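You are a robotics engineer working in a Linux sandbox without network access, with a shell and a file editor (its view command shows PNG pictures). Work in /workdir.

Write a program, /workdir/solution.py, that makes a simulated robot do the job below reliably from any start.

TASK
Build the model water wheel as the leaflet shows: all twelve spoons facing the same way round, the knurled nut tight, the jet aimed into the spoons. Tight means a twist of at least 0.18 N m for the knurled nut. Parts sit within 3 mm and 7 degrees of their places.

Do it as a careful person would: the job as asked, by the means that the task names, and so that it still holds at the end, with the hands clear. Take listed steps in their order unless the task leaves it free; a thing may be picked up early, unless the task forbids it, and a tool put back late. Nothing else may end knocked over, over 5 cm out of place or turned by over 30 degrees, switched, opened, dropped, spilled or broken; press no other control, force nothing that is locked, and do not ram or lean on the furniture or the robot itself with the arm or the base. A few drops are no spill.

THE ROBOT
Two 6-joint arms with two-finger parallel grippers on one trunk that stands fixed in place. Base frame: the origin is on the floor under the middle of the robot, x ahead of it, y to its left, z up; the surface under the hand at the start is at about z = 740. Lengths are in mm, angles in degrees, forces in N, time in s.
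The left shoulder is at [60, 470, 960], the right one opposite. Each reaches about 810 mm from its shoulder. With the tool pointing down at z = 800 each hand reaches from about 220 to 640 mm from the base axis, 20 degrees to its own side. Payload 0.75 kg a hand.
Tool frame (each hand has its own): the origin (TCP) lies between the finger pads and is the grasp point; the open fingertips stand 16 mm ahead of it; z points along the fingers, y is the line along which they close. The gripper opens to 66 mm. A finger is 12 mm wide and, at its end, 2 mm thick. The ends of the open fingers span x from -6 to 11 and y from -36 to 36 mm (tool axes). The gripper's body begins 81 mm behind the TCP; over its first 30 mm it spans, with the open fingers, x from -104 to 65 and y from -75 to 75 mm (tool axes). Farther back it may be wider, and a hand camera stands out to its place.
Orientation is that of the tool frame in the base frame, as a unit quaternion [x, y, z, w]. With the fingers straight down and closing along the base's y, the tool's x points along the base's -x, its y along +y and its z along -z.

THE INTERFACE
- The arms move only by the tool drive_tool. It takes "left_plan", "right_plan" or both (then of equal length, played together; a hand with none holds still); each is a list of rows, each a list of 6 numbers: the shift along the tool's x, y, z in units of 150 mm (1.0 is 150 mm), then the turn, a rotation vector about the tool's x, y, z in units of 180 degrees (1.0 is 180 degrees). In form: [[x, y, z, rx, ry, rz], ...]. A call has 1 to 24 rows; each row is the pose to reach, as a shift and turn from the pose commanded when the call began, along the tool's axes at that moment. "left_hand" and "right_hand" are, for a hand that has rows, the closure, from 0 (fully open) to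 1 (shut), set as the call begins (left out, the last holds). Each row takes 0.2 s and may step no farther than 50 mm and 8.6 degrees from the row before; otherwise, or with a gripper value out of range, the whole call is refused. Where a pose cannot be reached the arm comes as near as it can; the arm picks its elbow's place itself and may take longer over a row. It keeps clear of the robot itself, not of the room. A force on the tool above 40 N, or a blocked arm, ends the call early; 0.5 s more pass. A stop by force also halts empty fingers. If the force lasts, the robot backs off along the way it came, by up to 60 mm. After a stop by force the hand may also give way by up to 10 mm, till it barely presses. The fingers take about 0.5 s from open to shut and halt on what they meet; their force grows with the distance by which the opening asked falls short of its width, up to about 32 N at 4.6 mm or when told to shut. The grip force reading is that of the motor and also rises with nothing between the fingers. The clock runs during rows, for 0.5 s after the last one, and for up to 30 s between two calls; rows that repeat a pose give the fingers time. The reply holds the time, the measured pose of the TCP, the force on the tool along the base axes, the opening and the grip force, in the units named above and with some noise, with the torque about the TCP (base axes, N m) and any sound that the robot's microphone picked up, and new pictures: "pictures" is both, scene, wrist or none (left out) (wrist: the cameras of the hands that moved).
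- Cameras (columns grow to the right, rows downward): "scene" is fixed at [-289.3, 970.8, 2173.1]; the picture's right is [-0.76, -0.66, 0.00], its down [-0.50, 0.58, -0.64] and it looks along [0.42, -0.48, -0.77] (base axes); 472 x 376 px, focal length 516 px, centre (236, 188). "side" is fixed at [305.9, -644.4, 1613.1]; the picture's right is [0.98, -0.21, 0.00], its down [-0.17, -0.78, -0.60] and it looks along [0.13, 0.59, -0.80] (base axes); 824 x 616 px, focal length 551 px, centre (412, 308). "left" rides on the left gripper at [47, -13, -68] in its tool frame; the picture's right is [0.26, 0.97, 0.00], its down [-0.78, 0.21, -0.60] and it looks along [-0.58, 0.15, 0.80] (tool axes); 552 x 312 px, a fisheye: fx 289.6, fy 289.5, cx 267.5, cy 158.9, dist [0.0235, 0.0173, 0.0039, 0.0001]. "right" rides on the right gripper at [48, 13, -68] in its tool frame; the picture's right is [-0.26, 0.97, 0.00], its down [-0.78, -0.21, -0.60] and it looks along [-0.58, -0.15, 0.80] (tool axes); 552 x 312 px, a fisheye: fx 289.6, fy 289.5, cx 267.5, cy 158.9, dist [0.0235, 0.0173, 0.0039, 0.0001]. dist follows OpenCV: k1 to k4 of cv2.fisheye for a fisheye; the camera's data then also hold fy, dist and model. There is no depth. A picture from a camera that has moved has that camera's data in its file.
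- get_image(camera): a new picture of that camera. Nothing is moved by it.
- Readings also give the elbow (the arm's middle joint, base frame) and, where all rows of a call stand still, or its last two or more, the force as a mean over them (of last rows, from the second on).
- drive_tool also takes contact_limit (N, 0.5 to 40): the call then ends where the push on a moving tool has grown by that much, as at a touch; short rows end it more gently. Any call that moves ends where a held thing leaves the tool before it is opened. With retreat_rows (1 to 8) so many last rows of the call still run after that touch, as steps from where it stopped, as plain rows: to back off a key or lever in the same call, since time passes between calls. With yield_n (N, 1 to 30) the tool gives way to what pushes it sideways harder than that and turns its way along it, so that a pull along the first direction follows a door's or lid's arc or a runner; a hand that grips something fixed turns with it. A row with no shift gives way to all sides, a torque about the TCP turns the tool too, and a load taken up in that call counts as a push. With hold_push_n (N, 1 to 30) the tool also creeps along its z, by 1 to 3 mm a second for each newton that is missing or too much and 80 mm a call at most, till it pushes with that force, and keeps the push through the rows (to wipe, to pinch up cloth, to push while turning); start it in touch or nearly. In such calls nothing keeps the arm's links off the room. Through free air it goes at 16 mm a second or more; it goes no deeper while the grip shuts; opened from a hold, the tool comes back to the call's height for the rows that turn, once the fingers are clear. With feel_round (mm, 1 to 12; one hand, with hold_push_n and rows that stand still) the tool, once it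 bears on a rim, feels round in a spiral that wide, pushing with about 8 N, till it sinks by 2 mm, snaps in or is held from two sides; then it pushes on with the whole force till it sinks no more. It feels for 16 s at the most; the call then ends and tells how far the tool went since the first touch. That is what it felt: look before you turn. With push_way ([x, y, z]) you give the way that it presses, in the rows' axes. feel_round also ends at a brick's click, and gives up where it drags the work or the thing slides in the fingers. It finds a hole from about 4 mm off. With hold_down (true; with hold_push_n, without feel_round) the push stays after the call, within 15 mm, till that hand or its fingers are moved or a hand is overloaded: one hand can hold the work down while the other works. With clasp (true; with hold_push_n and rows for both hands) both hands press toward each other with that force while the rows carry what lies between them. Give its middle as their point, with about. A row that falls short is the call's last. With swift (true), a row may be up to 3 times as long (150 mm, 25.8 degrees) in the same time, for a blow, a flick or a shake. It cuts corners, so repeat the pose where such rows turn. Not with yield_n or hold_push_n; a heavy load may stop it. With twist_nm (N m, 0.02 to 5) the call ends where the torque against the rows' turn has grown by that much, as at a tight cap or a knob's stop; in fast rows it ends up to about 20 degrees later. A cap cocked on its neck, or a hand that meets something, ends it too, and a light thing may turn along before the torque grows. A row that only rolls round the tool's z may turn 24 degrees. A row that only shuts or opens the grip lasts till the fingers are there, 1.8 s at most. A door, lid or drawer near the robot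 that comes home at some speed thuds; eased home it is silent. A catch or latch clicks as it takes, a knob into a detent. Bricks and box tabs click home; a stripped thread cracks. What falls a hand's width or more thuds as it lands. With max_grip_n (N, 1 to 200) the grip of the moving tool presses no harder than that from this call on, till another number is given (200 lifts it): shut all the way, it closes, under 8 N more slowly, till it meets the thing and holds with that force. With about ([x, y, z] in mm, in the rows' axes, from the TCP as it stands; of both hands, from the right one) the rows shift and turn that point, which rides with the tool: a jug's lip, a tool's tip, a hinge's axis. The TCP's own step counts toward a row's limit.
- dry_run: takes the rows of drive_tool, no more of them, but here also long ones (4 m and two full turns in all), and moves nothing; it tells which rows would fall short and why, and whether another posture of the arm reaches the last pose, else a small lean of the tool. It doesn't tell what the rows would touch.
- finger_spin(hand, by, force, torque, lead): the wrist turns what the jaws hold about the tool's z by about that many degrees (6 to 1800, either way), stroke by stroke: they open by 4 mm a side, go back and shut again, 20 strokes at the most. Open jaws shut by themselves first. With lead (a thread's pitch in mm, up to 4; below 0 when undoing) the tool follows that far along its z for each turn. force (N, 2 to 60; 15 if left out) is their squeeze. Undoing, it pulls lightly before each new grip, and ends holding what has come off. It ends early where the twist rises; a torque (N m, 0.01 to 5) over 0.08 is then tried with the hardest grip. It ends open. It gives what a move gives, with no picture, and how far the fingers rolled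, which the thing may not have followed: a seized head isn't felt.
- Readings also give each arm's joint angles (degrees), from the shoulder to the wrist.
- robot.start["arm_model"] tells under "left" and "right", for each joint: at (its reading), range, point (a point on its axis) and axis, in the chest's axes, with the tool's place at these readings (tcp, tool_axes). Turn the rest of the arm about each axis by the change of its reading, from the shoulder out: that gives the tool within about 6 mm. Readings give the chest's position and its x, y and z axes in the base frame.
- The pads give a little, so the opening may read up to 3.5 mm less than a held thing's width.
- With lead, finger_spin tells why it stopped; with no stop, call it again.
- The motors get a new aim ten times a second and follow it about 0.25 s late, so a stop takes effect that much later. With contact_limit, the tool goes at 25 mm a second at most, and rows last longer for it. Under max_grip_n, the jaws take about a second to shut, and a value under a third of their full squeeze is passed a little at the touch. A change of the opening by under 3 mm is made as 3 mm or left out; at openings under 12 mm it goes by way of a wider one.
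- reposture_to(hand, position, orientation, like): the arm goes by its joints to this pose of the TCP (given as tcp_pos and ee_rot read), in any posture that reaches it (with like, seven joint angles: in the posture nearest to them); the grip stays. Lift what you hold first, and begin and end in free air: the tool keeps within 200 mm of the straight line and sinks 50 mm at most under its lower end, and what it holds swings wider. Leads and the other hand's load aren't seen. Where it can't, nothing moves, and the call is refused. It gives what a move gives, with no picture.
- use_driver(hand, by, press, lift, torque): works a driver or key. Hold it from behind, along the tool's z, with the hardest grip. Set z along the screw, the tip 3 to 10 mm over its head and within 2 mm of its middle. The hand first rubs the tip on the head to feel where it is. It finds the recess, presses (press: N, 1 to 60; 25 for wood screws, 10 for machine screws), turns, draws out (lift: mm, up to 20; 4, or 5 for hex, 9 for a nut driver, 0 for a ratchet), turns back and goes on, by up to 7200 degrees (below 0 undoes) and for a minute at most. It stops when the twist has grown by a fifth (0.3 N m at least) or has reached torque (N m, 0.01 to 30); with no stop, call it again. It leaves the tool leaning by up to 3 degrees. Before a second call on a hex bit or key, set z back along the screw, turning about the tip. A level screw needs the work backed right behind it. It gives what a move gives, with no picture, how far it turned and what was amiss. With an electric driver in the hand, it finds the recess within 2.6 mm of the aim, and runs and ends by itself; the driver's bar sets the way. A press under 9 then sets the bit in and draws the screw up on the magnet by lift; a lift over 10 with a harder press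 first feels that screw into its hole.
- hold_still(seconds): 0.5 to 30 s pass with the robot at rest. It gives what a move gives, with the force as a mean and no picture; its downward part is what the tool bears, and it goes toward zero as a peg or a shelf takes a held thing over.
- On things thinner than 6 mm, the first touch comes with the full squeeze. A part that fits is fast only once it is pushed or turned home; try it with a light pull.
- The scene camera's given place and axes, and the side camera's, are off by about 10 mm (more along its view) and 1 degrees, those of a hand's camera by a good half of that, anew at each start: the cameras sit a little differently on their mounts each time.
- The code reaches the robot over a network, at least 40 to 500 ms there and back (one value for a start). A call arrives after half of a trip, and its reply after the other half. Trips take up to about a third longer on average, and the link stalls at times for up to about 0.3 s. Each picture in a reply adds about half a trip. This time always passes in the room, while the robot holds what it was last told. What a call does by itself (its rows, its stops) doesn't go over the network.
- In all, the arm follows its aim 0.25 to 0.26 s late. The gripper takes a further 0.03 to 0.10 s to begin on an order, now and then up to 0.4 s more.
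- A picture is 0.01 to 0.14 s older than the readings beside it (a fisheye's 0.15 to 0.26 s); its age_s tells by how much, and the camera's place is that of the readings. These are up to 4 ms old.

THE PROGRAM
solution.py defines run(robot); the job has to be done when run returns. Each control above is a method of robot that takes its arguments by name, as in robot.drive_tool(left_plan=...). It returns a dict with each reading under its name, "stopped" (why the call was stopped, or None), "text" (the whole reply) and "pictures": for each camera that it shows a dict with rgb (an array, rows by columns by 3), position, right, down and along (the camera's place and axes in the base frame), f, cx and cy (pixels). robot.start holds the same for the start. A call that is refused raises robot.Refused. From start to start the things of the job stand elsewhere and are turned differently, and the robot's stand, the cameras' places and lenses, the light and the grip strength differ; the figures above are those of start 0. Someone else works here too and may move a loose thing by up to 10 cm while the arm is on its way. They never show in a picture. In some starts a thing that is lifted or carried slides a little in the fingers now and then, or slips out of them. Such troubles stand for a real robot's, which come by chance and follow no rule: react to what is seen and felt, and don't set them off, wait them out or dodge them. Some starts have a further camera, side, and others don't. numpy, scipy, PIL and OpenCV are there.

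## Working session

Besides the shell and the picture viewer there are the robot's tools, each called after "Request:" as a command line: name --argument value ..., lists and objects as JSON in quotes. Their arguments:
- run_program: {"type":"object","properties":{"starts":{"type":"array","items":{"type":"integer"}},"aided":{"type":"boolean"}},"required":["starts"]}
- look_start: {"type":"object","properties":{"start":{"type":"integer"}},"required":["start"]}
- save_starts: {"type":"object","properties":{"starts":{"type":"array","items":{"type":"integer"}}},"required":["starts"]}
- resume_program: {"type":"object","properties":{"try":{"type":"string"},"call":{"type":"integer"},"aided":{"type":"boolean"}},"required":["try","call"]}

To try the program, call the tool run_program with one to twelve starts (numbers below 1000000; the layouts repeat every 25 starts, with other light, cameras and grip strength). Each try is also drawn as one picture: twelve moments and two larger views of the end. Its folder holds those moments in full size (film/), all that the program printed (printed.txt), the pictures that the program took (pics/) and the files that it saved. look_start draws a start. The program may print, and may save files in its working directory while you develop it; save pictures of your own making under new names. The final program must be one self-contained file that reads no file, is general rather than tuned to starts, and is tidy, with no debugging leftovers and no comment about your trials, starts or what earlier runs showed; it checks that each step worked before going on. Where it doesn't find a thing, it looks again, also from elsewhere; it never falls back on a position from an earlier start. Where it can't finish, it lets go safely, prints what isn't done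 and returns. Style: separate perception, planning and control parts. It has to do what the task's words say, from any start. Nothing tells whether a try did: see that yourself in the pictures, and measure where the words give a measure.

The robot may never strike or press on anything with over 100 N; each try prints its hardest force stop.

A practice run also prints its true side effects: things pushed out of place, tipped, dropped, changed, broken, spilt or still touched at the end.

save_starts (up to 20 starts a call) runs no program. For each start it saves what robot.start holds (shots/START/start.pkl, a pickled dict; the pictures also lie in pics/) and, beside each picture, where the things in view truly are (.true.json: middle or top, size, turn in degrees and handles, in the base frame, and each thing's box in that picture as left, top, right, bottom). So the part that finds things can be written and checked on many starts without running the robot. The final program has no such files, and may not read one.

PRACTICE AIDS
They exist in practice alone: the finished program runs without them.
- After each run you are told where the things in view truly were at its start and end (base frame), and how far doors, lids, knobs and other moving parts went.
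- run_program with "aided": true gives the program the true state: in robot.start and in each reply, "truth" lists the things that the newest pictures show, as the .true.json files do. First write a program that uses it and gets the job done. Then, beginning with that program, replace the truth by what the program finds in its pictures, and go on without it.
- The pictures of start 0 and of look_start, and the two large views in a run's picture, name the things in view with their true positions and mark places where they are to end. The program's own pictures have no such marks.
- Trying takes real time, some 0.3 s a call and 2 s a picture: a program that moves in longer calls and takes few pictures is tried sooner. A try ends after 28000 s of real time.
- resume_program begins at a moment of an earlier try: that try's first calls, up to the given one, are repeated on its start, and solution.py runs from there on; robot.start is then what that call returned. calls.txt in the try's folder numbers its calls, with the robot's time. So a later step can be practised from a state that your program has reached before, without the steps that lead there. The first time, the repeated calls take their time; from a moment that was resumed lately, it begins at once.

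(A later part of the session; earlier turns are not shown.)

Request:
run_program --starts '[27,29,31,34,35,37,38,39,40,42,43,44]' --aided true

```text
start 27: the program ran to its end; ended at 2091 s after 733 calls; force stops 0; side effects: none; picture: runs/024_start27/film.png
truly, at the start (base frame, mm): wheel stand middle [465.0, -40.0, 793.0], turned -90.0 degrees; brass spoon middle [354.0, 385.0, 754.0], turned 112.0 degrees; brass spoon middle [372.0, 320.0, 764.0], turned 0.0 degrees; brass spoon middle [372.0, 280.0, 764.0], turned 0.0 degrees; brass spoon middle [372.0, 240.0, 764.0], turned 0.0 degrees; brass spoon middle [372.0, 200.0, 764.0], turned 0.0 degrees; brass spoon middle [404.0, 138.0, 754.0], turned 52.0 degrees; brass spoon middle [502.0, 360.0, 764.0], turned 0.0 degrees; brass spoon middle [502.0, 320.0, 764.0], turned 0.0 degrees; brass spoon middle [277.0, 326.0, 746.0], turned 93.0 degrees; brass spoon middle [281.0, 164.0, 746.0], turned 111.0 degrees; brass spoon middle [506.0, 398.0, 750.0], turned -179.0 degrees; brass spoon middle [502.0, 160.0, 764.0], turned 0.0 degrees; thrust washer middle [310.0, -358.0, 754.0], turned 16.0 degrees; wooden hub middle [509.0, -279.0, 784.0], turned -88.0 degrees; cover plate middle [355.0, -267.0, 758.0], turned -88.0 degrees
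truly, at the end (base frame, mm): wheel stand middle [465.0, -39.0, 793.0], turned -90.0 degrees; brass spoon middle [401.0, -75.0, 796.0], turned -151.0 degrees; brass spoon middle [528.0, -4.0, 796.0], turned 29.0 degrees; brass spoon middle [500.0, -103.0, 796.0], turned -61.0 degrees; brass spoon middle [502.0, 23.0, 796.0], turned 59.0 degrees; brass spoon middle [463.0, -112.0, 796.0], turned -91.0 degrees; brass spoon middle [392.0, -38.0, 796.0], turned 179.0 degrees; brass spoon middle [527.0, -77.0, 796.0], turned -31.0 degrees; brass spoon middle [427.0, -101.0, 796.0], turned -121.0 degrees; brass spoon middle [429.0, 24.0, 796.0], turned 119.0 degrees; brass spoon middle [465.0, 34.0, 796.0], turned 90.0 degrees; brass spoon middle [402.0, -2.0, 796.0], turned 149.0 degrees; brass spoon middle [537.0, -41.0, 796.0], turned -2.0 degrees; thrust washer middle [465.0, -39.0, 778.0], turned -111.0 degrees; wooden hub middle [464.0, -39.0, 816.0], turned 119.0 degrees; cover plate middle [465.0, -39.0, 812.0], turned 30.0 degrees

start 29: the program ran to its end; ended at 2091 s after 631 calls; force stops 0; side effects: none; picture: runs/024_start29/film.png
truly, at the start (base frame, mm): wheel stand middle [415.0, -90.0, 793.0], turned -90.0 degrees; brass spoon middle [302.0, 364.0, 746.0], turned 20.0 degrees; brass spoon middle [233.0, 272.0, 745.0], turned -92.0 degrees; brass spoon middle [315.0, 233.0, 764.0], turned 1.0 degrees; brass spoon middle [393.0, 73.0, 753.0], turned 152.0 degrees; brass spoon middle [316.0, 152.0, 764.0], turned -1.0 degrees; brass spoon middle [366.0, 199.0, 756.0], turned 80.0 degrees; brass spoon middle [449.0, 325.0, 762.0], turned -177.0 degrees; brass spoon middle [368.0, 290.0, 756.0], turned -13.0 degrees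; brass spoon middle [511.0, 318.0, 756.0], turned 73.0 degrees; brass spoon middle [447.0, 189.0, 764.0], turned -1.0 degrees; brass spoon middle [446.0, 149.0, 764.0], turned -1.0 degrees; brass spoon middle [465.0, 355.0, 746.0], turned -173.0 degrees; thrust washer middle [285.0, -509.0, 751.0], turned -12.0 degrees; wooden hub middle [468.0, -333.0, 784.0], turned -92.0 degrees; cover plate middle [315.0, -311.0, 758.0], turned -92.0 degrees
truly, at the end (base frame, mm): wheel stand middle [417.0, -89.0, 793.0], turned -90.0 degrees; brass spoon middle [302.0, 364.0, 746.0], turned 20.0 degrees; brass spoon middle [233.0, 272.0, 745.0], turned -92.0 degrees; brass spoon middle [315.0, 233.0, 764.0], turned 1.0 degrees; brass spoon middle [393.0, 73.0, 753.0], turned 152.0 degrees; brass spoon middle [316.0, 152.0, 764.0], turned -1.0 degrees; brass spoon middle [366.0, 199.0, 756.0], turned 80.0 degrees; brass spoon middle [449.0, 325.0, 762.0], turned -177.0 degrees; brass spoon middle [368.0, 290.0, 756.0], turned -13.0 degrees; brass spoon middle [511.0, 318.0, 756.0], turned 73.0 degrees; brass spoon middle [447.0, 190.0, 764.0], turned -1.0 degrees; brass spoon middle [446.0, 149.0, 764.0], turned -1.0 degrees; brass spoon middle [465.0, 355.0, 746.0], turned -173.0 degrees; thrust washer middle [416.0, -89.0, 778.0], turned 108.0 degrees; wooden hub middle [417.0, -89.0, 816.0], turned -47.0 degrees; cover plate middle [417.0, -89.0, 812.0], turned 173.0 degrees
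fit the washer: the stand is not where it was
fit spoon 1: the spoon is not where it was
fit spoon 1: the spoon is not where it was
fit spoon 1: the spoon is not where it was
fit spoon 1: the spoon is not where it was
fit spoon 1: the spoon is not where it was
fit spoon 1: the spoon is not where it was
fit spoon 1: the spoon is not where it was
fit spoon 1: the spoon is not where it was
fit spoon 1: the hub is not where it was
fit spoon 1: the spoon is not where it was
fit spoon 1: the hub is not where it was
fit spoon 1: the hub is not where it was
fit spoon 1: the spoon is not where it was
fit spoon 1: the spoon is not where it was
NOT DONE fit spoon 1
tighten the nut: the hands cannot both get at the wheel
tighten the nut: the hands cannot both get at the wheel
tighten the nut: the hands cannot both get at the wheel
tighten the nut: the hands cannot both get at the wheel
tighten the nut: the hands cannot both get at the wheel
tighten the nut: the hands cannot both get at the wheel
tighten the nut: the hands cannot both get at the wheel
tighten the nut: the hands cannot both get at the wheel
tighten the nut: the hands cannot both get at the wheel
tighten the nut: the hands cannot both get at the wheel
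tighten the nut: the hands cannot both get at the wheel
tighten the nut: the hands cannot both get at the wheel
tighten the nut: the hands cannot both get at the wheel
tighten the nut: the hands cannot both get at the wheel
NOT DONE tighten the nut
fit the pulley: the pulley does not go into its place
fit the pulley: the pulley does not go into its place
fit the pulley: the pulley does not go into its place
fit the pulley: the pulley does not go into its place
fit the pulley: the pulley does not go into its place
fit the pulley: the pulley does not go into its place
fit the pulley: the pulley does not go into its place
fit the pulley: the pulley does not go into its place
fit the pulley: the pulley does not go into its place
fit the pulley: the pulley does not go into its place
fit the pulley: the pulley does not go into its place
fit the pulley: the pulley does not go into its place
fit the pulley: the pulley does not go into its place
fit the pulley: the pulley does not go into its place
NOT DONE fit the pulley

start 31: the program ran to its end; ended at 2260 s after 855 calls; force stops 0; side effects: none; picture: runs/024_start31/film.png
truly, at the start (base frame, mm): wheel stand middle [525.0, 3.0, 793.0], turned -98.0 degrees; brass spoon middle [422.0, 410.0, 764.0], turned 0.0 degrees; brass spoon middle [422.0, 370.0, 764.0], turned 0.0 degrees; brass spoon middle [497.0, 354.0, 756.0], turned -90.0 degrees; brass spoon middle [497.0, 448.0, 751.0], turned 145.0 degrees; brass spoon middle [422.0, 250.0, 764.0], turned 0.0 degrees; brass spoon middle [422.0, 210.0, 764.0], turned 0.0 degrees; brass spoon middle [587.0, 493.0, 746.0], turned -2.0 degrees; brass spoon middle [552.0, 370.0, 764.0], turned 0.0 degrees; brass spoon middle [404.0, 490.0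, 746.0], turned -10.0 degrees; brass spoon middle [337.0, 329.0, 745.0], turned -98.0 degrees; brass spoon middle [552.0, 250.0, 764.0], turned 0.0 degrees; brass spoon middle [552.0, 210.0, 764.0], turned 0.0 degrees; thrust washer middle [440.0, -249.0, 754.0], turned -97.0 degrees; wooden hub middle [570.0, -245.0, 784.0], turned -90.0 degrees; cover plate middle [392.0, -430.0, 756.0], turned 89.0 degrees
truly, at the end (base frame, mm): wheel stand middle [519.0, 1.0, 793.0], turned -98.0 degrees; brass spoon middle [493.0, 69.0, 796.0], turned 112.0 degrees; brass spoon middle [566.0, 57.0, 796.0], turned 50.0 degrees; brass spoon middle [591.0, -12.0, 796.0], turned -10.0 degrees; brass spoon middle [543.0, -68.0, 796.0], turned -71.0 degrees; brass spoon middle [587.0, 25.0, 796.0], turned 19.0 degrees; brass spoon middle [531.0, 73.0, 796.0], turned 80.0 degrees; brass spoon middle [575.0, -46.0, 796.0], turned -41.0 degrees; brass spoon middle [447.0, 13.0, 796.0], turned 170.0 degrees; brass spoon middle [507.0, -71.0, 796.0], turned -100.0 degrees; brass spoon middle [450.0, -24.0, 796.0], turned -160.0 degrees; brass spoon middle [463.0, 48.0, 796.0], turned 140.0 degrees; brass spoon middle [472.0, -55.0, 796.0], turned -129.0 degrees; thrust washer middle [520.0, 1.0, 778.0], turned -122.0 degrees; wooden hub middle [519.0, 1.0, 816.0], turned -130.0 degrees; cover plate middle [519.0, 1.0, 812.0], turned -105.0 degrees
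fit the washer: the right hand did not get hold
fit the washer: the washer is not where it was

start 34: the program ran to its end; ended at 2599 s after 902 calls; force stops 0; side effects: none; picture: runs/024_start34/film.png
truly, at the start (base frame, mm): wheel stand middle [409.0, -48.0, 793.0], turned -83.0 degrees; brass spoon middle [330.0, 409.0, 751.0], turned 87.0 degrees; brass spoon middle [321.0, 321.0, 764.0], turned 2.0 degrees; brass spoon middle [322.0, 280.0, 764.0], turned 0.0 degrees; brass spoon middle [268.0, 445.0, 746.0], turned 16.0 degrees; brass spoon middle [232.0, 324.0, 746.0], turned 86.0 degrees; brass spoon middle [314.0, 172.0, 764.0], turned 164.0 degrees; brass spoon middle [515.0, 402.0, 746.0], turned 6.0 degrees; brass spoon middle [451.0, 320.0, 764.0], turned 0.0 degrees; brass spoon middle [367.0, 285.0, 756.0], turned 90.0 degrees; brass spoon middle [451.0, 240.0, 764.0], turned 0.0 degrees; brass spoon middle [451.0, 200.0, 764.0], turned 0.0 degrees; brass spoon middle [452.0, 160.0, 764.0], turned 0.0 degrees; thrust washer middle [239.0, -438.0, 749.0], turned 112.0 degrees; wooden hub middle [470.0, -295.0, 784.0], turned -90.0 degrees; cover plate middle [317.0, -278.0, 758.0], turned -90.0 degrees
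truly, at the end (base frame, mm): wheel stand middle [410.0, -49.0, 793.0], turned -83.0 degrees; brass spoon middle [395.0, 22.0, 796.0], turned 103.0 degrees; brass spoon middle [478.0, -75.0, 796.0], turned -22.0 degrees; brass spoon middle [482.0, -37.0, 796.0], turned 8.0 degrees; brass spoon middle [268.0, 445.0, 746.0], turned 16.0 degrees; brass spoon middle [232.0, 324.0, 746.0], turned 86.0 degrees; brass spoon middle [435.0, 19.0, 796.0], turned 69.0 degrees; brass spoon middle [514.0, 403.0, 746.0], turned 5.0 degrees; brass spoon middle [449.0, 177.0, 767.0], turned 64.0 degrees; brass spoon middle [338.0, -63.0, 796.0], turned -170.0 degrees; brass spoon middle [341.0, -24.0, 796.0], turned 158.0 degrees; brass spoon middle [446.0, 222.0, 756.0], turned -3.0 degrees; brass spoon middle [445.0, 160.0, 764.0], turned -3.0 degrees; thrust washer middle [410.0, -49.0, 778.0], turned 34.0 degrees; wooden hub middle [410.0, -50.0, 816.0], turned -170.0 degrees; cover plate middle [409.0, -49.0, 812.0], turned 71.0 degrees
fit spoon 1: the left arm was stopped: stopped in row 11 (left hand): the held thing left the tool; the commanded pose is now the measured one
fit spoon 4: the spoon is not where it was
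fit spoon 6: the left arm was stopped: stopped in row 8 (left hand): the held thing left the tool; the commanded pose is now the measured one
fit spoon 6: something is in the way of the left hand
fit spoon 6: the spoon is not where it was
fit spoon 6: the spoon lies otherwise than it seemed
fit spoon 6: the spoon lies otherwise than it seemed
fit spoon 6: the spoon lies otherwise than it seemed
fit spoon 6: the spoon lies otherwise than it seemed
fit spoon 6: the spoon lies otherwise than it seemed
fit spoon 6: the spoon lies otherwise than it seemed
fit spoon 6: the spoon lies otherwise than it seemed
fit spoon 6: something is in the way of the left hand
fit spoon 7: the spoon lies otherwise than it seemed
fit spoon 7: the spoon lies otherwise than it seemed
fit spoon 7: the spoon lies otherwise than it seemed
fit spoon 7: something is in the way of the left hand
fit spoon 7: the spoon lies otherwise than it seemed
fit spoon 7: the left arm was stopped: stopped in row 1 (left hand): the arm was blocked (hand on the robot's body); the commanded pose is now the measured one
fit spoon 7: the spoon lies otherwise than it seemed
fit spoon 7: the spoon lies otherwise than it seemed
fit spoon 7: the spoon lies otherwise than it seemed
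fit spoon 7: the spoon lies otherwise than it seemed
fit spoon 7: the spoon lies otherwise than it seemed
fit spoon 7: the spoon lies otherwise than it seemed
fit spoon 7: the spoon lies otherwise than it seemed
fit spoon 7: the spoon lies otherwise than it seemed
NOT DONE fit spoon 7
tighten the nut: something is in the way of the left hand
tighten the nut: something is in the way of the left hand
fit the nozzle: something is in the way of the left hand

start 35: the program ran to its end; ended at 2382 s after 835 calls; force stops 0; side effects: none; picture: runs/024_start35/film.png
truly, at the start (base frame, mm): wheel stand middle [464.0, -95.0, 793.0], turned -90.0 degrees; brass spoon middle [292.0, 317.0, 746.0], turned 95.0 degrees; brass spoon middle [365.0, 238.0, 764.0], turned 153.0 degrees; brass spoon middle [459.0, 374.0, 746.0], turned 45.0 degrees; brass spoon middle [421.0, 242.0, 756.0], turned 97.0 degrees; brass spoon middle [416.0, 116.0, 756.0], turned -88.0 degrees; brass spoon middle [448.0, 119.0, 756.0], turned -88.0 degrees; brass spoon middle [294.0, 188.0, 752.0], turned -78.0 degrees; brass spoon middle [571.0, 344.0, 753.0], turned -48.0 degrees; brass spoon middle [508.0, 197.0, 760.0], turned 156.0 degrees; brass spoon middle [311.0, 69.0, 746.0], turned 167.0 degrees; brass spoon middle [398.0, 400.0, 746.0], turned -29.0 degrees; brass spoon middle [502.0, 110.0, 764.0], turned 0.0 degrees; thrust washer middle [335.0, -519.0, 754.0], turned 113.0 degrees; wooden hub middle [520.0, -345.0, 784.0], turned -90.0 degrees; cover plate middle [367.0, -328.0, 758.0], turned -90.0 degrees
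truly, at the end (base frame, mm): wheel stand middle [463.0, -95.0, 793.0], turned -90.0 degrees; brass spoon middle [421.0, -35.0, 796.0], turned 124.0 degrees; brass spoon middle [432.0, -161.0, 796.0], turned -115.0 degrees; brass spoon middle [523.0, -54.0, 796.0], turned 34.0 degrees; brass spoon middle [469.0, -168.0, 796.0], turned -85.0 degrees; brass spoon middle [528.0, -127.0, 796.0], turned -26.0 degrees; brass spoon middle [456.0, -22.0, 796.0], turned 96.0 degrees; brass spoon middle [403.0, -137.0, 796.0], turned -145.0 degrees; brass spoon middle [504.0, -155.0, 796.0], turned -55.0 degrees; brass spoon middle [390.0, -101.0, 796.0], turned -176.0 degrees; brass spoon middle [397.0, -64.0, 796.0], turned 154.0 degrees; brass spoon middle [494.0, -30.0, 796.0], turned 64.0 degrees; brass spoon middle [535.0, -89.0, 796.0], turned 4.0 degrees; thrust washer middle [463.0, -95.0, 778.0], turned -95.0 degrees; wooden hub middle [462.0, -95.0, 816.0], turned 64.0 degrees; cover plate middle [463.0, -95.0, 812.0], turned 141.0 degrees

start 37: the program ran to its end; ended at 2269 s after 831 calls; force stops 0; side effects: none; picture: runs/024_start37/film.png
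truly, at the start (base frame, mm): wheel stand middle [420.0, 5.0, 793.0], turned -82.0 degrees; brass spoon middle [322.0, 410.0, 764.0], turned 0.0 degrees; brass spoon middle [322.0, 370.0, 764.0], turned 0.0 degrees; brass spoon middle [322.0, 330.0, 764.0], turned 0.0 degrees; brass spoon middle [322.0, 290.0, 764.0], turned 0.0 degrees; brass spoon middle [305.0, 193.0, 757.0], turned -4.0 degrees; brass spoon middle [322.0, 210.0, 764.0], turned 0.0 degrees; brass spoon middle [329.0, 444.0, 751.0], turned 155.0 degrees; brass spoon middle [452.0, 370.0, 764.0], turned 0.0 degrees; brass spoon middle [413.0, 441.0, 753.0], turned -133.0 degrees; brass spoon middle [540.0, 475.0, 746.0], turned -122.0 degrees; brass spoon middle [452.0, 250.0, 764.0], turned 0.0 degrees; brass spoon middle [411.0, 302.0, 758.0], turned -163.0 degrees; thrust washer middle [290.0, -328.0, 754.0], turned -90.0 degrees; wooden hub middle [470.0, -245.0, 784.0], turned -90.0 degrees; cover plate middle [317.0, -228.0, 758.0], turned -90.0 degrees
truly, at the end (base frame, mm): wheel stand middle [417.0, 10.0, 793.0], turned -82.0 degrees; brass spoon middle [489.0, 0.0, 796.0], turned -8.0 degrees; brass spoon middle [485.0, 37.0, 796.0], turned 22.0 degrees; brass spoon middle [461.0, 67.0, 796.0], turned 52.0 degrees; brass spoon middle [475.0, -35.0, 796.0], turned -38.0 degrees; brass spoon middle [345.0, 20.0, 796.0], turned 172.0 degrees; brass spoon middle [427.0, 82.0, 796.0], turned 82.0 degrees; brass spoon middle [359.0, 54.0, 796.0], turned 142.0 degrees; brass spoon middle [446.0, -58.0, 796.0], turned -65.0 degrees; brass spoon middle [373.0, -48.0, 796.0], turned -128.0 degrees; brass spoon middle [389.0, 77.0, 796.0], turned 112.0 degrees; brass spoon middle [408.0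, -63.0, 796.0], turned -98.0 degrees; brass spoon middle [350.0, -18.0, 796.0], turned -158.0 degrees; thrust washer middle [417.0, 10.0, 778.0], turned 98.0 degrees; wooden hub middle [417.0, 9.0, 816.0], turned 112.0 degrees; cover plate middle [417.0, 10.0, 812.0], turned 142.0 degrees
fit spoon 7: the left arm was stopped: stopped in row 7 (left hand): the held thing left the tool; the commanded pose is now the measured one
fit spoon 12: the left arm was stopped: stopped in row 14 (left hand): the held thing left the tool; the commanded pose is now the measured one
fit spoon 12: the left arm was stopped: stopped in row 7 (left hand): the held thing left the tool; the commanded pose is now the measured one

start 38: the program ran to its end; ended at 2825 s after 967 calls; force stops 0; side effects: none; picture: runs/024_start38/film.png
truly, at the start (base frame, mm): wheel stand middle [508.0, 14.0, 793.0], turned -95.0 degrees; brass spoon middle [345.0, 301.0, 748.0], turned -91.0 degrees; brass spoon middle [406.0, 444.0, 751.0], turned 141.0 degrees; brass spoon middle [389.0, 380.0, 764.0], turned 29.0 degrees; brass spoon middle [422.0, 290.0, 764.0], turned 0.0 degrees; brass spoon middle [422.0, 250.0, 764.0], turned 0.0 degrees; brass spoon middle [422.0, 210.0, 764.0], turned 0.0 degrees; brass spoon middle [489.0, 442.0, 753.0], turned -70.0 degrees; brass spoon middle [552.0, 370.0, 764.0], turned 0.0 degrees; brass spoon middle [552.0, 330.0, 764.0], turned 0.0 degrees; brass spoon middle [552.0, 290.0, 764.0], turned 0.0 degrees; brass spoon middle [601.0, 433.0, 753.0], turned 95.0 degrees; brass spoon middle [552.0, 210.0, 764.0], turned 0.0 degrees; thrust washer middle [358.0, -339.0, 754.0], turned 142.0 degrees; wooden hub middle [563.0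, -252.0, 784.0], turned -90.0 degrees; cover plate middle [410.0, -235.0, 758.0], turned -90.0 degrees
truly, at the end (base frame, mm): wheel stand middle [511.0, 13.0, 793.0], turned -95.0 degrees; brass spoon middle [441.0, -6.0, 796.0], turned -166.0 degrees; brass spoon middle [440.0, 32.0, 796.0], turned 164.0 degrees; brass spoon middle [460.0, -39.0, 796.0], turned -134.0 degrees; brass spoon middle [532.0, -56.0, 796.0], turned -74.0 degrees; brass spoon middle [495.0, -57.0, 796.0], turned -102.0 degrees; brass spoon middle [563.0, -37.0, 796.0], turned -45.0 degrees; brass spoon middle [582.0, -4.0, 796.0], turned -15.0 degrees; brass spoon middle [562.0, 66.0, 796.0], turned 44.0 degrees; brass spoon middle [581.0, 34.0, 796.0], turned 14.0 degrees; brass spoon middle [529.0, 84.0, 796.0], turned 74.0 degrees; brass spoon middle [459.0, 65.0, 796.0], turned 134.0 degrees; brass spoon middle [491.0, 84.0, 796.0], turned 104.0 degrees; thrust washer middle [511.0, 13.0, 778.0], turned -164.0 degrees; wooden hub middle [511.0, 14.0, 816.0], turned 16.0 degrees; cover plate middle [511.0, 14.0, 812.0], turned -159.0 degrees
fit spoon 12: the left hand did not get hold
fit spoon 12: the spoon is not where it was
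tighten the nut: the nut is not tight on the cover
fit the pulley: the pulley does not go into its place
fit the pulley: the pulley does not go into its place
fit the pulley: the pulley does not go into its place
fit the pulley: the pulley does not go into its place
fit the pulley: the pulley does not go into its place

start 39: the program ran to its end; ended at 2183 s after 818 calls; force stops 0; side effects: none; picture: runs/024_start39/film.png
truly, at the start (base frame, mm): wheel stand middle [468.0, -23.0, 793.0], turned -89.0 degrees; brass spoon middle [576.0, 393.0, 752.0], turned 123.0 degrees; brass spoon middle [317.0, 393.0, 752.0], turned 162.0 degrees; brass spoon middle [292.0, 310.0, 746.0], turned 92.0 degrees; brass spoon middle [296.0, 123.0, 756.0], turned -110.0 degrees; brass spoon middle [372.0, 200.0, 764.0], turned 0.0 degrees; brass spoon middle [372.0, 160.0, 764.0], turned 0.0 degrees; brass spoon middle [436.0, 340.0, 756.0], turned -62.0 degrees; brass spoon middle [476.0, 424.0, 745.0], turned -54.0 degrees; brass spoon middle [502.0, 280.0, 764.0], turned 0.0 degrees; brass spoon middle [391.0, 311.0, 756.0], turned -87.0 degrees; brass spoon middle [418.0, 222.0, 756.0], turned 96.0 degrees; brass spoon middle [502.0, 160.0, 764.0], turned 0.0 degrees; thrust washer middle [296.0, -458.0, 752.0], turned -173.0 degrees; wooden hub middle [508.0, -278.0, 784.0], turned -88.0 degrees; cover plate middle [355.0, -266.0, 758.0], turned -88.0 degrees
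truly, at the end (base frame, mm): wheel stand middle [461.0, -27.0, 793.0], turned -89.0 degrees; brass spoon middle [529.0, -52.0, 796.0], turned -21.0 degrees; brass spoon middle [518.0, 20.0, 796.0], turned 39.0 degrees; brass spoon middle [390.0, -38.0, 796.0], turned -171.0 degrees; brass spoon middle [436.0, -94.0, 796.0], turned -111.0 degrees; brass spoon middle [394.0, 0.0, 796.0], turned 159.0 degrees; brass spoon middle [406.0, -73.0, 796.0], turned -141.0 degrees; brass spoon middle [487.0, 42.0, 796.0], turned 69.0 degrees; brass spoon middle [450.0, 46.0, 796.0], turned 98.0 degrees; brass spoon middle [415.0, 30.0, 796.0], turned 129.0 degrees; brass spoon middle [508.0, -82.0, 796.0], turned -51.0 degrees; brass spoon middle [533.0, -14.0, 796.0], turned 9.0 degrees; brass spoon middle [473.0, -98.0, 796.0], turned -81.0 degrees; thrust washer middle [462.0, -26.0, 778.0], turned 139.0 degrees; wooden hub middle [462.0, -26.0, 816.0], turned -21.0 degrees; cover plate middle [462.0, -26.0, 812.0], turned 175.0 degrees
fit the washer: the washer is not where it was
fit spoon 11: the spoon is not where it was

start 40: the program ran to its end; ended at 2438 s after 810 calls; force stops 0; side effects: none; picture: runs/024_start40/film.png
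truly, at the start (base frame, mm): wheel stand middle [473.0, -45.0, 793.0], turned -91.0 degrees; brass spoon middle [372.0, 360.0, 764.0], turned 0.0 degrees; brass spoon middle [372.0, 320.0, 764.0], turned 0.0 degrees; brass spoon middle [453.0, 407.0, 745.0], turned -173.0 degrees; brass spoon middle [302.0, 217.0, 754.0], turned -101.0 degrees; brass spoon middle [372.0, 200.0, 764.0], turned 0.0 degrees; brass spoon middle [372.0, 160.0, 764.0], turned 0.0 degrees; brass spoon middle [425.0, 266.0, 756.0], turned -60.0 degrees; brass spoon middle [508.0, 288.0, 759.0], turned 156.0 degrees; brass spoon middle [531.0, 423.0, 745.0], turned 39.0 degrees; brass spoon middle [502.0, 240.0, 764.0], turned 0.0 degrees; brass spoon middle [502.0, 200.0, 764.0], turned 0.0 degrees; brass spoon middle [418.0, 109.0, 746.0], turned -164.0 degrees; thrust washer middle [517.0, -494.0, 744.0], turned 176.0 degrees; wooden hub middle [520.0, -295.0, 784.0], turned -90.0 degrees; cover plate middle [367.0, -278.0, 758.0], turned -90.0 degrees
truly, at the end (base frame, mm): wheel stand middle [473.0, -45.0, 793.0], turned -91.0 degrees; brass spoon middle [544.0, -33.0, 796.0], turned 9.0 degrees; brass spoon middle [519.0, -101.0, 796.0], turned -51.0 degrees; brass spoon middle [401.0, -57.0, 796.0], turned -171.0 degrees; brass spoon middle [417.0, -91.0, 796.0], turned -141.0 degrees; brass spoon middle [485.0, -116.0, 796.0], turned -81.0 degrees; brass spoon middle [541.0, -70.0, 796.0], turned -21.0 degrees; brass spoon middle [426.0, 12.0, 796.0], turned 129.0 degrees; brass spoon middle [404.0, -19.0, 796.0], turned 159.0 degrees; brass spoon middle [459.0, 27.0, 796.0], turned 102.0 degrees; brass spoon middle [498.0, 24.0, 796.0], turned 69.0 degrees; brass spoon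 middle [528.0, 2.0, 796.0], turned 39.0 degrees; brass spoon middle [447.0, -113.0, 796.0], turned -111.0 degrees; thrust washer middle [473.0, -45.0, 778.0], turned -86.0 degrees; wooden hub middle [473.0, -45.0, 816.0], turned 99.0 degrees; cover plate middle [473.0, -44.0, 812.0], turned 40.0 degrees

start 42: the program ran to its end; ended at 2577 s after 899 calls; force stops 0; side effects: none; picture: runs/024_start42/film.png
truly, at the start (base frame, mm): wheel stand middle [465.0, 10.0, 793.0], turned -90.0 degrees; brass spoon middle [289.0, 438.0, 745.0], turned -86.0 degrees; brass spoon middle [315.0, 361.0, 756.0], turned 96.0 degrees; brass spoon middle [376.0, 420.0, 758.0], turned 142.0 degrees; brass spoon middle [382.0, 330.0, 759.0], turned 49.0 degrees; brass spoon middle [372.0, 250.0, 764.0], turned 0.0 degrees; brass spoon middle [299.0, 188.0, 749.0], turned -80.0 degrees; brass spoon middle [465.0, 453.0, 746.0], turned 2.0 degrees; brass spoon middle [597.0, 438.0, 753.0], turned -19.0 degrees; brass spoon middle [502.0, 330.0, 764.0], turned 0.0 degrees; brass spoon middle [502.0, 290.0, 764.0], turned 0.0 degrees; brass spoon middle [403.0, 213.0, 761.0], turned 167.0 degrees; brass spoon middle [502.0, 210.0, 764.0], turned 0.0 degrees; thrust washer middle [322.0, -374.0, 754.0], turned -144.0 degrees; wooden hub middle [509.0, -231.0, 784.0], turned -92.0 degrees; cover plate middle [357.0, -209.0, 758.0], turned -92.0 degrees
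truly, at the end (base frame, mm): wheel stand middle [466.0, 9.0, 793.0], turned -90.0 degrees; brass spoon middle [512.0, 66.0, 796.0], turned 52.0 degrees; brass spoon middle [538.0, -1.0, 796.0], turned -8.0 degrees; brass spoon middle [394.0, 20.0, 796.0], turned 171.0 degrees; brass spoon middle [477.0, 82.0, 796.0], turned 81.0 degrees; brass spoon middle [399.0, -17.0, 796.0], turned -158.0 degrees; brass spoon middle [534.0, 36.0, 796.0], turned 22.0 degrees; brass spoon middle [493.0, -58.0, 796.0], turned -69.0 degrees; brass spoon middle [457.0, -63.0, 796.0], turned -96.0 degrees; brass spoon middle [409.0, 55.0, 796.0], turned 141.0 degrees; brass spoon middle [439.0, 77.0, 796.0], turned 111.0 degrees; brass spoon middle [421.0, -48.0, 796.0], turned -129.0 degrees; brass spoon middle [523.0, -36.0, 796.0], turned -39.0 degrees; thrust washer middle [467.0, 9.0, 778.0], turned 69.0 degrees; wooden hub middle [466.0, 9.0, 816.0], turned -8.0 degrees; cover plate middle [466.0, 10.0, 812.0], turned -159.0 degrees
fit spoon 6: the spoon is not where it was
fit spoon 8: the hub is not where it was
fit spoon 12: the left hand did not get hold
fit spoon 12: the spoon is not where it was

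start 43: the program ran to its end; ended at 2234 s after 798 calls; force stops 0; side effects: none; picture: runs/024_start43/film.png
truly, at the start (base frame, mm): wheel stand middle [515.0, -6.0, 793.0], turned -89.0 degrees; brass spoon middle [340.0, 307.0, 745.0], turned -90.0 degrees; brass spoon middle [422.0, 370.0, 764.0], turned 0.0 degrees; brass spoon middle [405.0, 487.0, 746.0], turned 47.0 degrees; brass spoon middle [422.0, 290.0, 764.0], turned 0.0 degrees; brass spoon middle [422.0, 250.0, 764.0], turned 0.0 degrees; brass spoon middle [422.0, 210.0, 764.0], turned 0.0 degrees; brass spoon middle [587.0, 408.0, 756.0], turned 163.0 degrees; brass spoon middle [341.0, 453.0, 746.0], turned -95.0 degrees; brass spoon middle [498.0, 338.0, 756.0], turned -88.0 degrees; brass spoon middle [489.0, 439.0, 753.0], turned 113.0 degrees; brass spoon middle [552.0, 250.0, 764.0], turned 0.0 degrees; brass spoon middle [552.0, 210.0, 764.0], turned 0.0 degrees; thrust washer middle [367.0, -388.0, 754.0], turned -16.0 degrees; wooden hub middle [570.0, -245.0, 784.0], turned -90.0 degrees; cover plate middle [417.0, -228.0, 758.0], turned -90.0 degrees
truly, at the end (base frame, mm): wheel stand middle [446.0, 34.0, 793.0], turned -87.0 degrees; brass spoon middle [374.0, 43.0, 796.0], turned 173.0 degrees; brass spoon middle [403.0, -24.0, 796.0], turned -127.0 degrees; brass spoon middle [513.0, 63.0, 796.0], turned 23.0 degrees; brass spoon middle [388.0, 78.0, 796.0], turned 143.0 degrees; brass spoon middle [417.0, 101.0, 796.0], turned 113.0 degrees; brass spoon middle [380.0, 6.0, 796.0], turned -157.0 degrees; brass spoon middle [505.0, -9.0, 796.0], turned -37.0 degrees; brass spoon middle [519.0, 25.0, 796.0], turned -7.0 degrees; brass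 spoon middle [490.0, 93.0, 796.0], turned 53.0 degrees; brass spoon middle [455.0, 107.0, 796.0], turned 83.0 degrees; brass spoon middle [439.0, -38.0, 796.0], turned -95.0 degrees; brass spoon middle [475.0, -33.0, 796.0], turned -67.0 degrees; wooden hub middle [446.0, 34.0, 816.0], turned -7.0 degrees; cover plate middle [446.0, 35.0, 812.0], turned -7.0 degrees; belt pulley middle [446.0, 34.0, 842.0], turned 173.0 degrees
fit the hub: the right arm was stopped: stopped in row 1 (right hand): the held thing left the tool; the commanded pose is now the measured one
fit the cover: the right arm was stopped: stopped in row 9 (right hand): the held thing left the tool; the commanded pose is now the measured one

start 44: the program ran to its end; ended at 2872 s after 954 calls; force stops 0; side effects: none; picture: runs/024_start44/film.png
truly, at the start (base frame, mm): wheel stand middle [506.0, -36.0, 793.0], turned -81.0 degrees; brass spoon middle [558.0, 440.0, 746.0], turned -6.0 degrees; brass spoon middle [422.0, 320.0, 764.0], turned 0.0 degrees; brass spoon middle [480.0, 273.0, 756.0], turned -24.0 degrees; brass spoon middle [347.0, 200.0, 750.0], turned -90.0 degrees; brass spoon middle [466.0, 422.0, 746.0], turned 42.0 degrees; brass spoon middle [388.0, 400.0, 752.0], turned -170.0 degrees; brass spoon middle [472.0, 206.0, 756.0], turned -143.0 degrees; brass spoon middle [552.0, 320.0, 764.0], turned 0.0 degrees; brass spoon middle [617.0, 394.0, 752.0], turned 85.0 degrees; brass spoon middle [343.0, 304.0, 746.0], turned 95.0 degrees; brass spoon middle [552.0, 200.0, 764.0], turned 0.0 degrees; brass spoon middle [552.0, 160.0, 764.0], turned 0.0 degrees; thrust washer middle [341.0, -490.0, 744.0], turned -3.0 degrees; wooden hub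 middle [570.0, -295.0, 784.0], turned -90.0 degrees; cover plate middle [417.0, -278.0, 758.0], turned -90.0 degrees
truly, at the end (base frame, mm): wheel stand middle [506.0, -36.0, 793.0], turned -81.0 degrees; brass spoon middle [514.0, 38.0, 796.0], turned 84.0 degrees; brass spoon middle [434.0, -26.0, 796.0], turned 172.0 degrees; brass spoon middle [564.0, -79.0, 796.0], turned -38.0 degrees; brass spoon middle [367.0, 195.0, 746.0], turned -97.0 degrees; brass spoon middle [497.0, -108.0, 796.0], turned -98.0 degrees; brass spoon middle [534.0, -103.0, 796.0], turned -68.0 degrees; brass spoon middle [573.0, -7.0, 796.0], turned 22.0 degrees; brass spoon middle [462.0, -93.0, 796.0], turned -128.0 degrees; brass spoon middle [550.0, 23.0, 796.0], turned 52.0 degrees; brass spoon middle [362.0, 305.0, 746.0], turned 95.0 degrees; brass spoon middle [578.0, -44.0, 796.0], turned -8.0 degrees; brass spoon middle [478.0, 32.0, 796.0], turned 112.0 degrees; thrust washer middle [507.0, -36.0, 778.0], turned 177.0 degrees; wooden hub middle [506.0, -35.0, 816.0], turned -8.0 degrees; cover plate middle [506.0, -34.0, 812.0], turned -12.0 degrees
fit spoon 7: the spoon is not where it was
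fit spoon 11: the left hand did not get hold
fit spoon 11: the left arm was stopped: stopped in row 4 (left hand): the held thing left the tool; the commanded pose is now the measured one
fit spoon 11: the left hand did not get hold
fit spoon 11: the spoon is not where it was
fit spoon 11: the left arm was stopped: stopped in row 3 (left hand): the held thing left the tool; the commanded pose is now the measured one
fit spoon 11: the hands cannot get at the spoon
fit spoon 11: the hands cannot get at the spoon
fit spoon 11: the hands cannot get at the spoon
fit spoon 11: the hands cannot get at the spoon
fit spoon 11: the hands cannot get at the spoon
fit spoon 11: the hands cannot get at the spoon
fit spoon 11: the hands cannot get at the spoon
fit spoon 11: the hands cannot get at the spoon
fit spoon 11: the hands cannot get at the spoon
NOT DONE fit spoon 11
```

```bash
cd /workdir
for s in 27 29 31 34 35 37 38 39 40 42 43 44; do tail -1 runs/024_start$s/log.txt; done; cat dev/lg.sh; grep -n "STEP 4" runs/024_start29/log.txt; sed -n 1,75p runs/024_start29/log.txt | cut -c1-170
```

```text
733 END cpu 114s wall 3741s mem 341MB
631 END cpu 141s wall 3309s mem 348MB
855 END cpu 123s wall 3937s mem 338MB
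902 END cpu 132s wall 4164s mem 345MB
835 END cpu 123s wall 4106s mem 326MB
831 END cpu 136s wall 3910s mem 336MB
967 END cpu 182s wall 5005s mem 338MB
818 END cpu 130s wall 3952s mem 331MB
810 END cpu 129s wall 4153s mem 329MB
899 END cpu 172s wall 4263s mem 355MB
798 END cpu 132s wall 3660s mem 336MB
954 END cpu 161s wall 4122s mem 334MB
#!/bin/bash
# usage: lg.sh run start from to
awk -v a=$3 -v b=$4 '$1>=a && $1<=b' /workdir/runs/$1_start$2/log.txt | sed -E 's/ [0-9.]+s$//; s/  +/ /g; s/\[ /[/' | cut -c1-${5:-170}
48:103 STEP 4 fit spoon 1 489s
0 STEP 0 find the parts 0s
42   find hub 0.97 [ 459.  -344.5  784.9] 3s
42   find cover 1.00 [ 306.9 -319.5  758.4] 2s
42   find washer 1.08 [ 271.9 -517.1  752.4] 1s
42   find nozzle 1.05 [ 460.7 -518.1  774.2] 6s
42   find pulley 0.90 [ 667.6 -425.8  748.6] 4s
42   find spoon   10s
42   find nut 1.11 [ 345.  -414.   756.6] 2s
42 STEP 1 set the stand within reach 291s
42 STEP 2 fit the washer 293s
42   way from_table 1.9 R:w40l0 0.0s
42   chose washer [ 271.9 -517.1  752.4]
45   base stand r 2 m 0.58 [ 1.7  1.   1.  -0.3 -0.1  1.1] LOST 0.1s
45 TROUBLE the stand is not where it was
50   way from_table 2.0 R:w40l0 0.0s
50   chose washer [ 271.9 -517.1  752.4]
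52   base stand r 2 m 1.02 [-0.2  0.5  0.9  0.3  0.   0.5]  0.1s
54   loose washer r 2 m 1.20 [ 0.  -0.1 -0.6  0.   0.   0. ]  0.1s
54   way from_table 2.0 R:w40l0 0.0s
56   loose washer r 3 m 1.09 [ 0.3 -0.2  0.3 -2.5 -0.8  0.1]  0.1s
60   reach [-0.2 -0.9 -0.6  0.1 -0.  -0.2]
61   shut r gap 38.40 of 40
62   held washer r 1 m 1.07 [ 0.  -0.2  0.6  1.4  0.8  0. ] gap 38.4 0.0s
62   way from_hand 0.5 R:w40l2 0.0s
64   held washer r 1 m 1.04 [-0.5  0.  -0.3  3.1 -1.3 -0. ] gap 38.4 0.0s
64   base stand r 3 m 1.04 [ 0.1 -0.1 -0.5 -0.2 -0.1 -0.2]  0.1s
65   held washer r 1 m 1.07 [-0.5 -0.  -0.4  2.1 -0.9 -0. ] gap 38.4 0.0s
65   base stand r 4 m 1.06 [ 0.  -0.  -0.5 -0.1  0.  -0.1]  0.1s
76   lower -0.6,0.2,73.5 -0.8,-0.5,68.3 0.1,0.3,60.7 0.4,-0.0,52.6 -0.2,0.4,44.9 -0.3,-0.2,38.1 -0.2,0.4,30.2 -0.7,0.2,23.0 -0.6,-0.3,12.7 -0.6,-0.0,6.7 0.0,0.6,0.5
78   seated washer r 1 m 1.13 [-0.3  1.  -0.5  0.9 -1.2 -0. ] lead inf 0.0s
78 STEP 3 fit the hub 416s
78   way from_table 1.7 R:w24l0 0.0s
78   chose hub [ 459.  -344.5  784.9]
81   base stand r 2 m 1.13 [ 1.4  0.3 -0.2 -0.1  0.1 -0.3]  0.1s
83   loose hub r 2 m 1.09 [ 0.1 -0.3 -0.3  0.   0.1 -0.2]  0.1s
83   way from_table 1.7 R:w24l0 0.0s
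85   loose hub r 3 m 1.08 [ 0.1  0.  -0.2 -0.   0.  -0. ]  0.1s
87   reach [-0.3 -0.4  0.2  0.1  0.   0. ]
88   shut r gap 23.00 of 23.60
89   held hub r 1 m 1.02 [-0.1  0.1 -0.1  0.3 -0.1  0.3] gap 23.0 0.0s
89   way from_hand 0.4 R:w24l0 0.0s
90   held hub r 1 m 1.00 [-0.1  0.  -0.1  0.3 -0.   0.3] gap 23.0 0.0s
90   base stand r 3 m 1.15 [-0. -0. -0. -0.  0. -0.]  0.1s
91   held hub r 1 m 0.99 [-0.1  0.  -0.   0.2  0.1  0.3] gap 23.0 0.0s
91   base stand r 4 m 1.15 [ 0. -0.  0. -0.  0. -0.]  0.1s
101   lower -0.1,0.9,64.8 -0.2,0.8,58.9 -0.4,0.7,49.9 -0.4,1.0,43.1 -0.4,1.1,34.9 0.0,0.8,27.2 -0.5,0.8,18.7 -0.1,0.8,11.5 -0.3,1.6,3.9 -0.2,0.7,0.0
103   seated hub r 1 m 1.06 [-0.3 -0.7 -0.1 -0.   0.2  1.8] lead inf 0.0s
103 STEP 4 fit spoon 1 489s
144   find spoon 0.76 [393.8  62.3 752.6] 4s
144   way from_table 11.9 L:E+x14l-15cb > R:F-x30l-45cr 0.3s
144   chose spoon [393.8  62.3 752.6]
147   base hub r 2 m 0.95 [-1.2  0.5  1.3 -0.2 -0.2  2.3]  0.2s
150   loose spoon l 2 m 0.48 [ -5.8   1.1   1.8 -63.5   1.   -3. ]  0.1s
150 TROUBLE the spoon is not where it was
154   find spoon 0.96 [304.1 138.6 765.9] 1s
154   way from_table 4.9 L:F-x27l-15cr 0.0s
154   chose spoon [304.1 138.6 765.9]
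156   base hub l 2 m 0.72 [-4.5 -4.3  1.1 -0.3  0.2 -0.7]  0.2s
158   loose spoon l 2 m 0.27 [  2.6   4.9   1.6 176.6   6.4   8. ]  0.1s
158 TROUBLE the spoon is not where it was
161   find spoon 0.77 [376.3  76.3 752.1] 1s
161   way from_table 17.4 L:E+x37l0cr > R:E-x15l15cb > L:F-x31l-30cr 5.6s
161   chose spoon [376.3  76.3 752.1]
163   base hub l 2 m 0.73 [ 0.2  0.8 -1.7  0.   0.1 -0.2]  0.2s
165   loose spoon l 2 m 0.27 [ 3.8  2.8  2.9 -1.1 -1.4  1.6]  0.1s
165 TROUBLE the spoon is not where it was
168   find spoon   1s
168   find spoon   1s
168   find spoon   1s
171   find spoon 0.70 [240.6 263.7 759.8] 2s
171   way from_table 9.1 L:E-x9l0cr > R:F-x31l-15cr 0.2s
171   chose spoon [240.6 263.7 759.8]
175   base hub r 2 m 1.03 [ 4.5  2.5 -0.6  0.4 -0.3  0.6]  0.2s
178   loose spoon l 2 m 0.37 [-3.1 -2.6  7.  69.4 16.1 11.2]  0.1s
178 TROUBLE the spoon is not where it was
```

```bash
cd /workdir; cat src/55*.py; ls runs/024_start29/pics | head -12; ls runs/024_start29/pics | wc -l; cat runs/024_start29/pics/$(ls runs/024_start29/pics | grep 'right.json' | sed -n 2p) | head -c 900; head -5 runs/024_start29/calls.txt | cut -c1-200
```

```text
# ----------------------------------------------------------------------------------------------------------------
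# Perception: calibration
# ----------------------------------------------------------------------------------------------------------------

FLAT_SD = np.array([20, 20, 0.05, 0.01, 0.01, 5])


def finger_blocks(view, spread, columns):
    """Matches for the ends of the hand's own fingers; they bear on the camera's place on its mount."""
    bare = copy.copy(view)
    bare.free = cv2.erode(np.ones_like(view.free), np.ones((5, 5)), borderValue=0)
    traces = [trace_edges(bare, Thing(FINGER_END, view.tool @ pose)) for pose in finger_poses(view.gap)]
    return [(match_edges(bare, trace, spread), columns, -adjoint(view.pose)) for trace in traces]


def mean_view(views):
    """The mean of views of one camera: the fingers stay sharp and all else fades."""
    view = copy.copy(views[0])
    view.rgb, view.tensors = np.mean([view.rgb for view in views], 0), {}
    return view


def calibrate_eye(survey):
    fingers, calibration = survey[-1], survey[-1].calibration
    for spread in (10, 8, 6, 4, 3, 2, 1.5):
        blocks = finger_blocks(fingers, spread, np.arange(6))
        calibration.errors[12:] += best_step(blocks, Calibration.SD[12:], calibration.errors[12:], spread)
        fingers.locate()


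def calibrate_wrist(survey):
    """Finds the errors of the wrist's joints roughly, as those with which the views agree best on the table's colours."""
    views, calibration = survey[:-1], survey[-1].calibration
    grid = np.mgrid[240:660:8, -500:500:8, TABLE + 8:TABLE + 9].reshape(3, -1).T
    grid = grid[grid[:, 1] * INWARD[calibration.side] < 100]
    colours = [cv2.GaussianBlur(view.colours(view.rgb)[..., 1:], (0, 0), 2) for view in views]

    def disagreement(errors):
        calibration.errors[3:6] = errors
        values, weights = [], []
        for view, colour in zip(views, colours):
            view.pose = calibration.tool(view.joints) @ calibration.eye
            pixels = view.pixels(grid)
            values.append(sample(colour, pixels))
            weights.append(view.shows(pixels) * unit(grid - view.place)[:, 2] ** 4)
        values, weights = np.array(values), np.array(weights)[..., None]
        mean = (values * weights).sum(0) / (weights.sum(0) + 1e-9)
        return (np.minimum(abs(values - mean), 0.2) * weights).sum() / weights.sum()

    start = min(itertools.product((-4, 0, 4), (-4, 0, 4), [0]), key=disagreement)
    simplex = np.r_[[start], start + 2 * np.eye(3)]
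    best = optimize.minimize(disagreement, start, method='Nelder-Mead', options=dict(initial_simplex=simplex, xatol=0.25))
    calibration.errors[3:6] = best.x


def calibrate_colour(survey):
    chart = Chart(survey[:-1], TABLE, np.array([[200, -600], [800, 600]]), 8.0)
    colours = chart.colours[chart.seen]
    wood = np.percentile(colours, 60, axis=0)
    for _ in range(5):
        wood = np.average(colours, 0, np.exp(-np.square((colours - wood) / [0.3, 0.1, 0.1]).sum(1)) + 1e-9)
    survey[-1].calibration.wood += wood


def calibrate(surveys, landmarks, spreads):
    """Adjusts the arms' calibrations, and the places of landmarks that lie flat on the table, to the views.

    Both are given by side. The last view of each survey is the one of its fingers.
    """
    calibrations = [views[0].calibration for views in surveys.values()]
    things = list(dict.fromkeys(itertools.chain(*landmarks.values())))
    columns = {item: 18 * k + np.arange(18) for k, item in enumerate(calibrations)}
    columns.update({item: 18 * len(calibrations) + 6 * k + np.arange(6) for k, item in enumerate(things)})
    sd = np.r_[np.tile(Calibration.SD, len(calibrations)), np.tile(FLAT_SD, len(things))]
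    for spread in spreads:
        blocks = []
        for side, (*views, fingers) in surveys.items():
            own = columns[fingers.calibration]
            blocks += 4 * finger_blocks(fingers, min(spread, 2), own[12:])
            for view in views:
                slopes = view.calibration.slopes(view.joints)
                blocks += [(match_edges(view, trace_edges(view, thing, landmarks[side], 400), spread),
                            np.r_[own, columns[thing]], np.c_[-slopes, adjoint(thing.pose)])
                           for thing in landmarks[side] if np.linalg.norm((thing.place - view.place)[:2]) < 480]
        gone = np.concatenate([item.errors for item in calibrations] + [np.zeros(6 * len(things))])
        step = best_step(blocks, sd, gone, spread)
        for item in calibrations:
            item.errors += step[columns[item]]
        for thing in things:
            moved = thing.pose @ nudge(step[columns[thing]])
            thing.pose = shift(*moved[:2, 3], TABLE) @ rz(heading(moved[:2, 0]))
        for view in itertools.chain(*surveys.values()):
            view.locate()


def mismatch(surveys, mats):
    """The move that lays what the right arm has seen on what the left has seen, judged by each other's mats."""
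    middle = (mats[LEFT].place + mats[RIGHT].place) / 2
    moves = level_moves(middle, range(-36, 37, 4), range(-36, 37, 4), (-3, -1.5, 0, 1.5, 3))
    scores = sum(edge_scores(best_views(surveys[side][:-1], (middle + mat.place) / 2, 5), mat, poses)
                 for side, mat, poses in ((LEFT, mats[RIGHT], moves), (RIGHT, mats[LEFT], np.linalg.inv(moves))))
    return moves[scores.argmax()]


def read_surveys(views):
    """Calibrates both arms by their surveys. Returns the rack, the tray, the stand and the leaflet."""
    surveys, mats, stands = {}, {}, {}
    for side, shape in ((LEFT, RACK), (RIGHT, TRAY)):
        own = [view for view in views if view.calibration.side == side]
        surveys[side] = own + [mean_view(own)]
        for step in (calibrate_eye, calibrate_wrist, calibrate_colour):
            step(surveys[side])
            for view in surveys[side]:
                view.locate()
        mats[side] = find_landmark(own, shape, np.array([[150, -330], [800, 330]]) - [0, 300 * INWARD[side]])
        stands[side] = find_landmark(own, STAND, [[150, -350], [800, 300]])
        calibrate({side: surveys[side]}, {side: [mats[side], stands[side]]}, (6, 4, 3, 2))
    move = mismatch(surveys, mats)
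    errors = surveys[RIGHT][0].calibration.errors
    errors[0] += heading(move[:2, 0])
    errors[6:9] += apply(move, SHOULDERS[RIGHT]) - SHOULDERS[RIGHT]
    for thing in (mats[RIGHT], stands[RIGHT]):
        thing.pose = move @ thing.pose
    for view in surveys[RIGHT]:
        view.locate()
    calibrate(surveys, {side: [*mats.values(), stands[side]] for side in surveys}, (5, 4, 3, 2, 1.5, 1.2))
    return *mats.values(), stands[views[-1].calibration.side], find_leaflet(views, *mats.values())
000_left.json
000_left.png
000_right.json
000_right.png
000_scene.json
000_scene.png
000_side.json
000_side.png
005_right.json
005_right.png
007_right.json
007_right.png
608
{"position": [311.9, -506.8, 991.1], "right": [0.4768, 0.8774, -0.0516], "down": [0.8049, -0.4124, 0.4266], "along": [0.3531, -0.245, -0.903], "f": 289.6, "cx": 267.5, "cy": 158.9, "fy": 289.5, "dist": [0.0235, 0.0173, 0.0039, 0.0001], "model": "fisheye", "age_s": 0.211}1 0.8 s reposture_to
2 5.1 s drive_tool
3 6.0 s reposture_to
4 11.2 s drive_tool
5 14.0 s drive_tool
```

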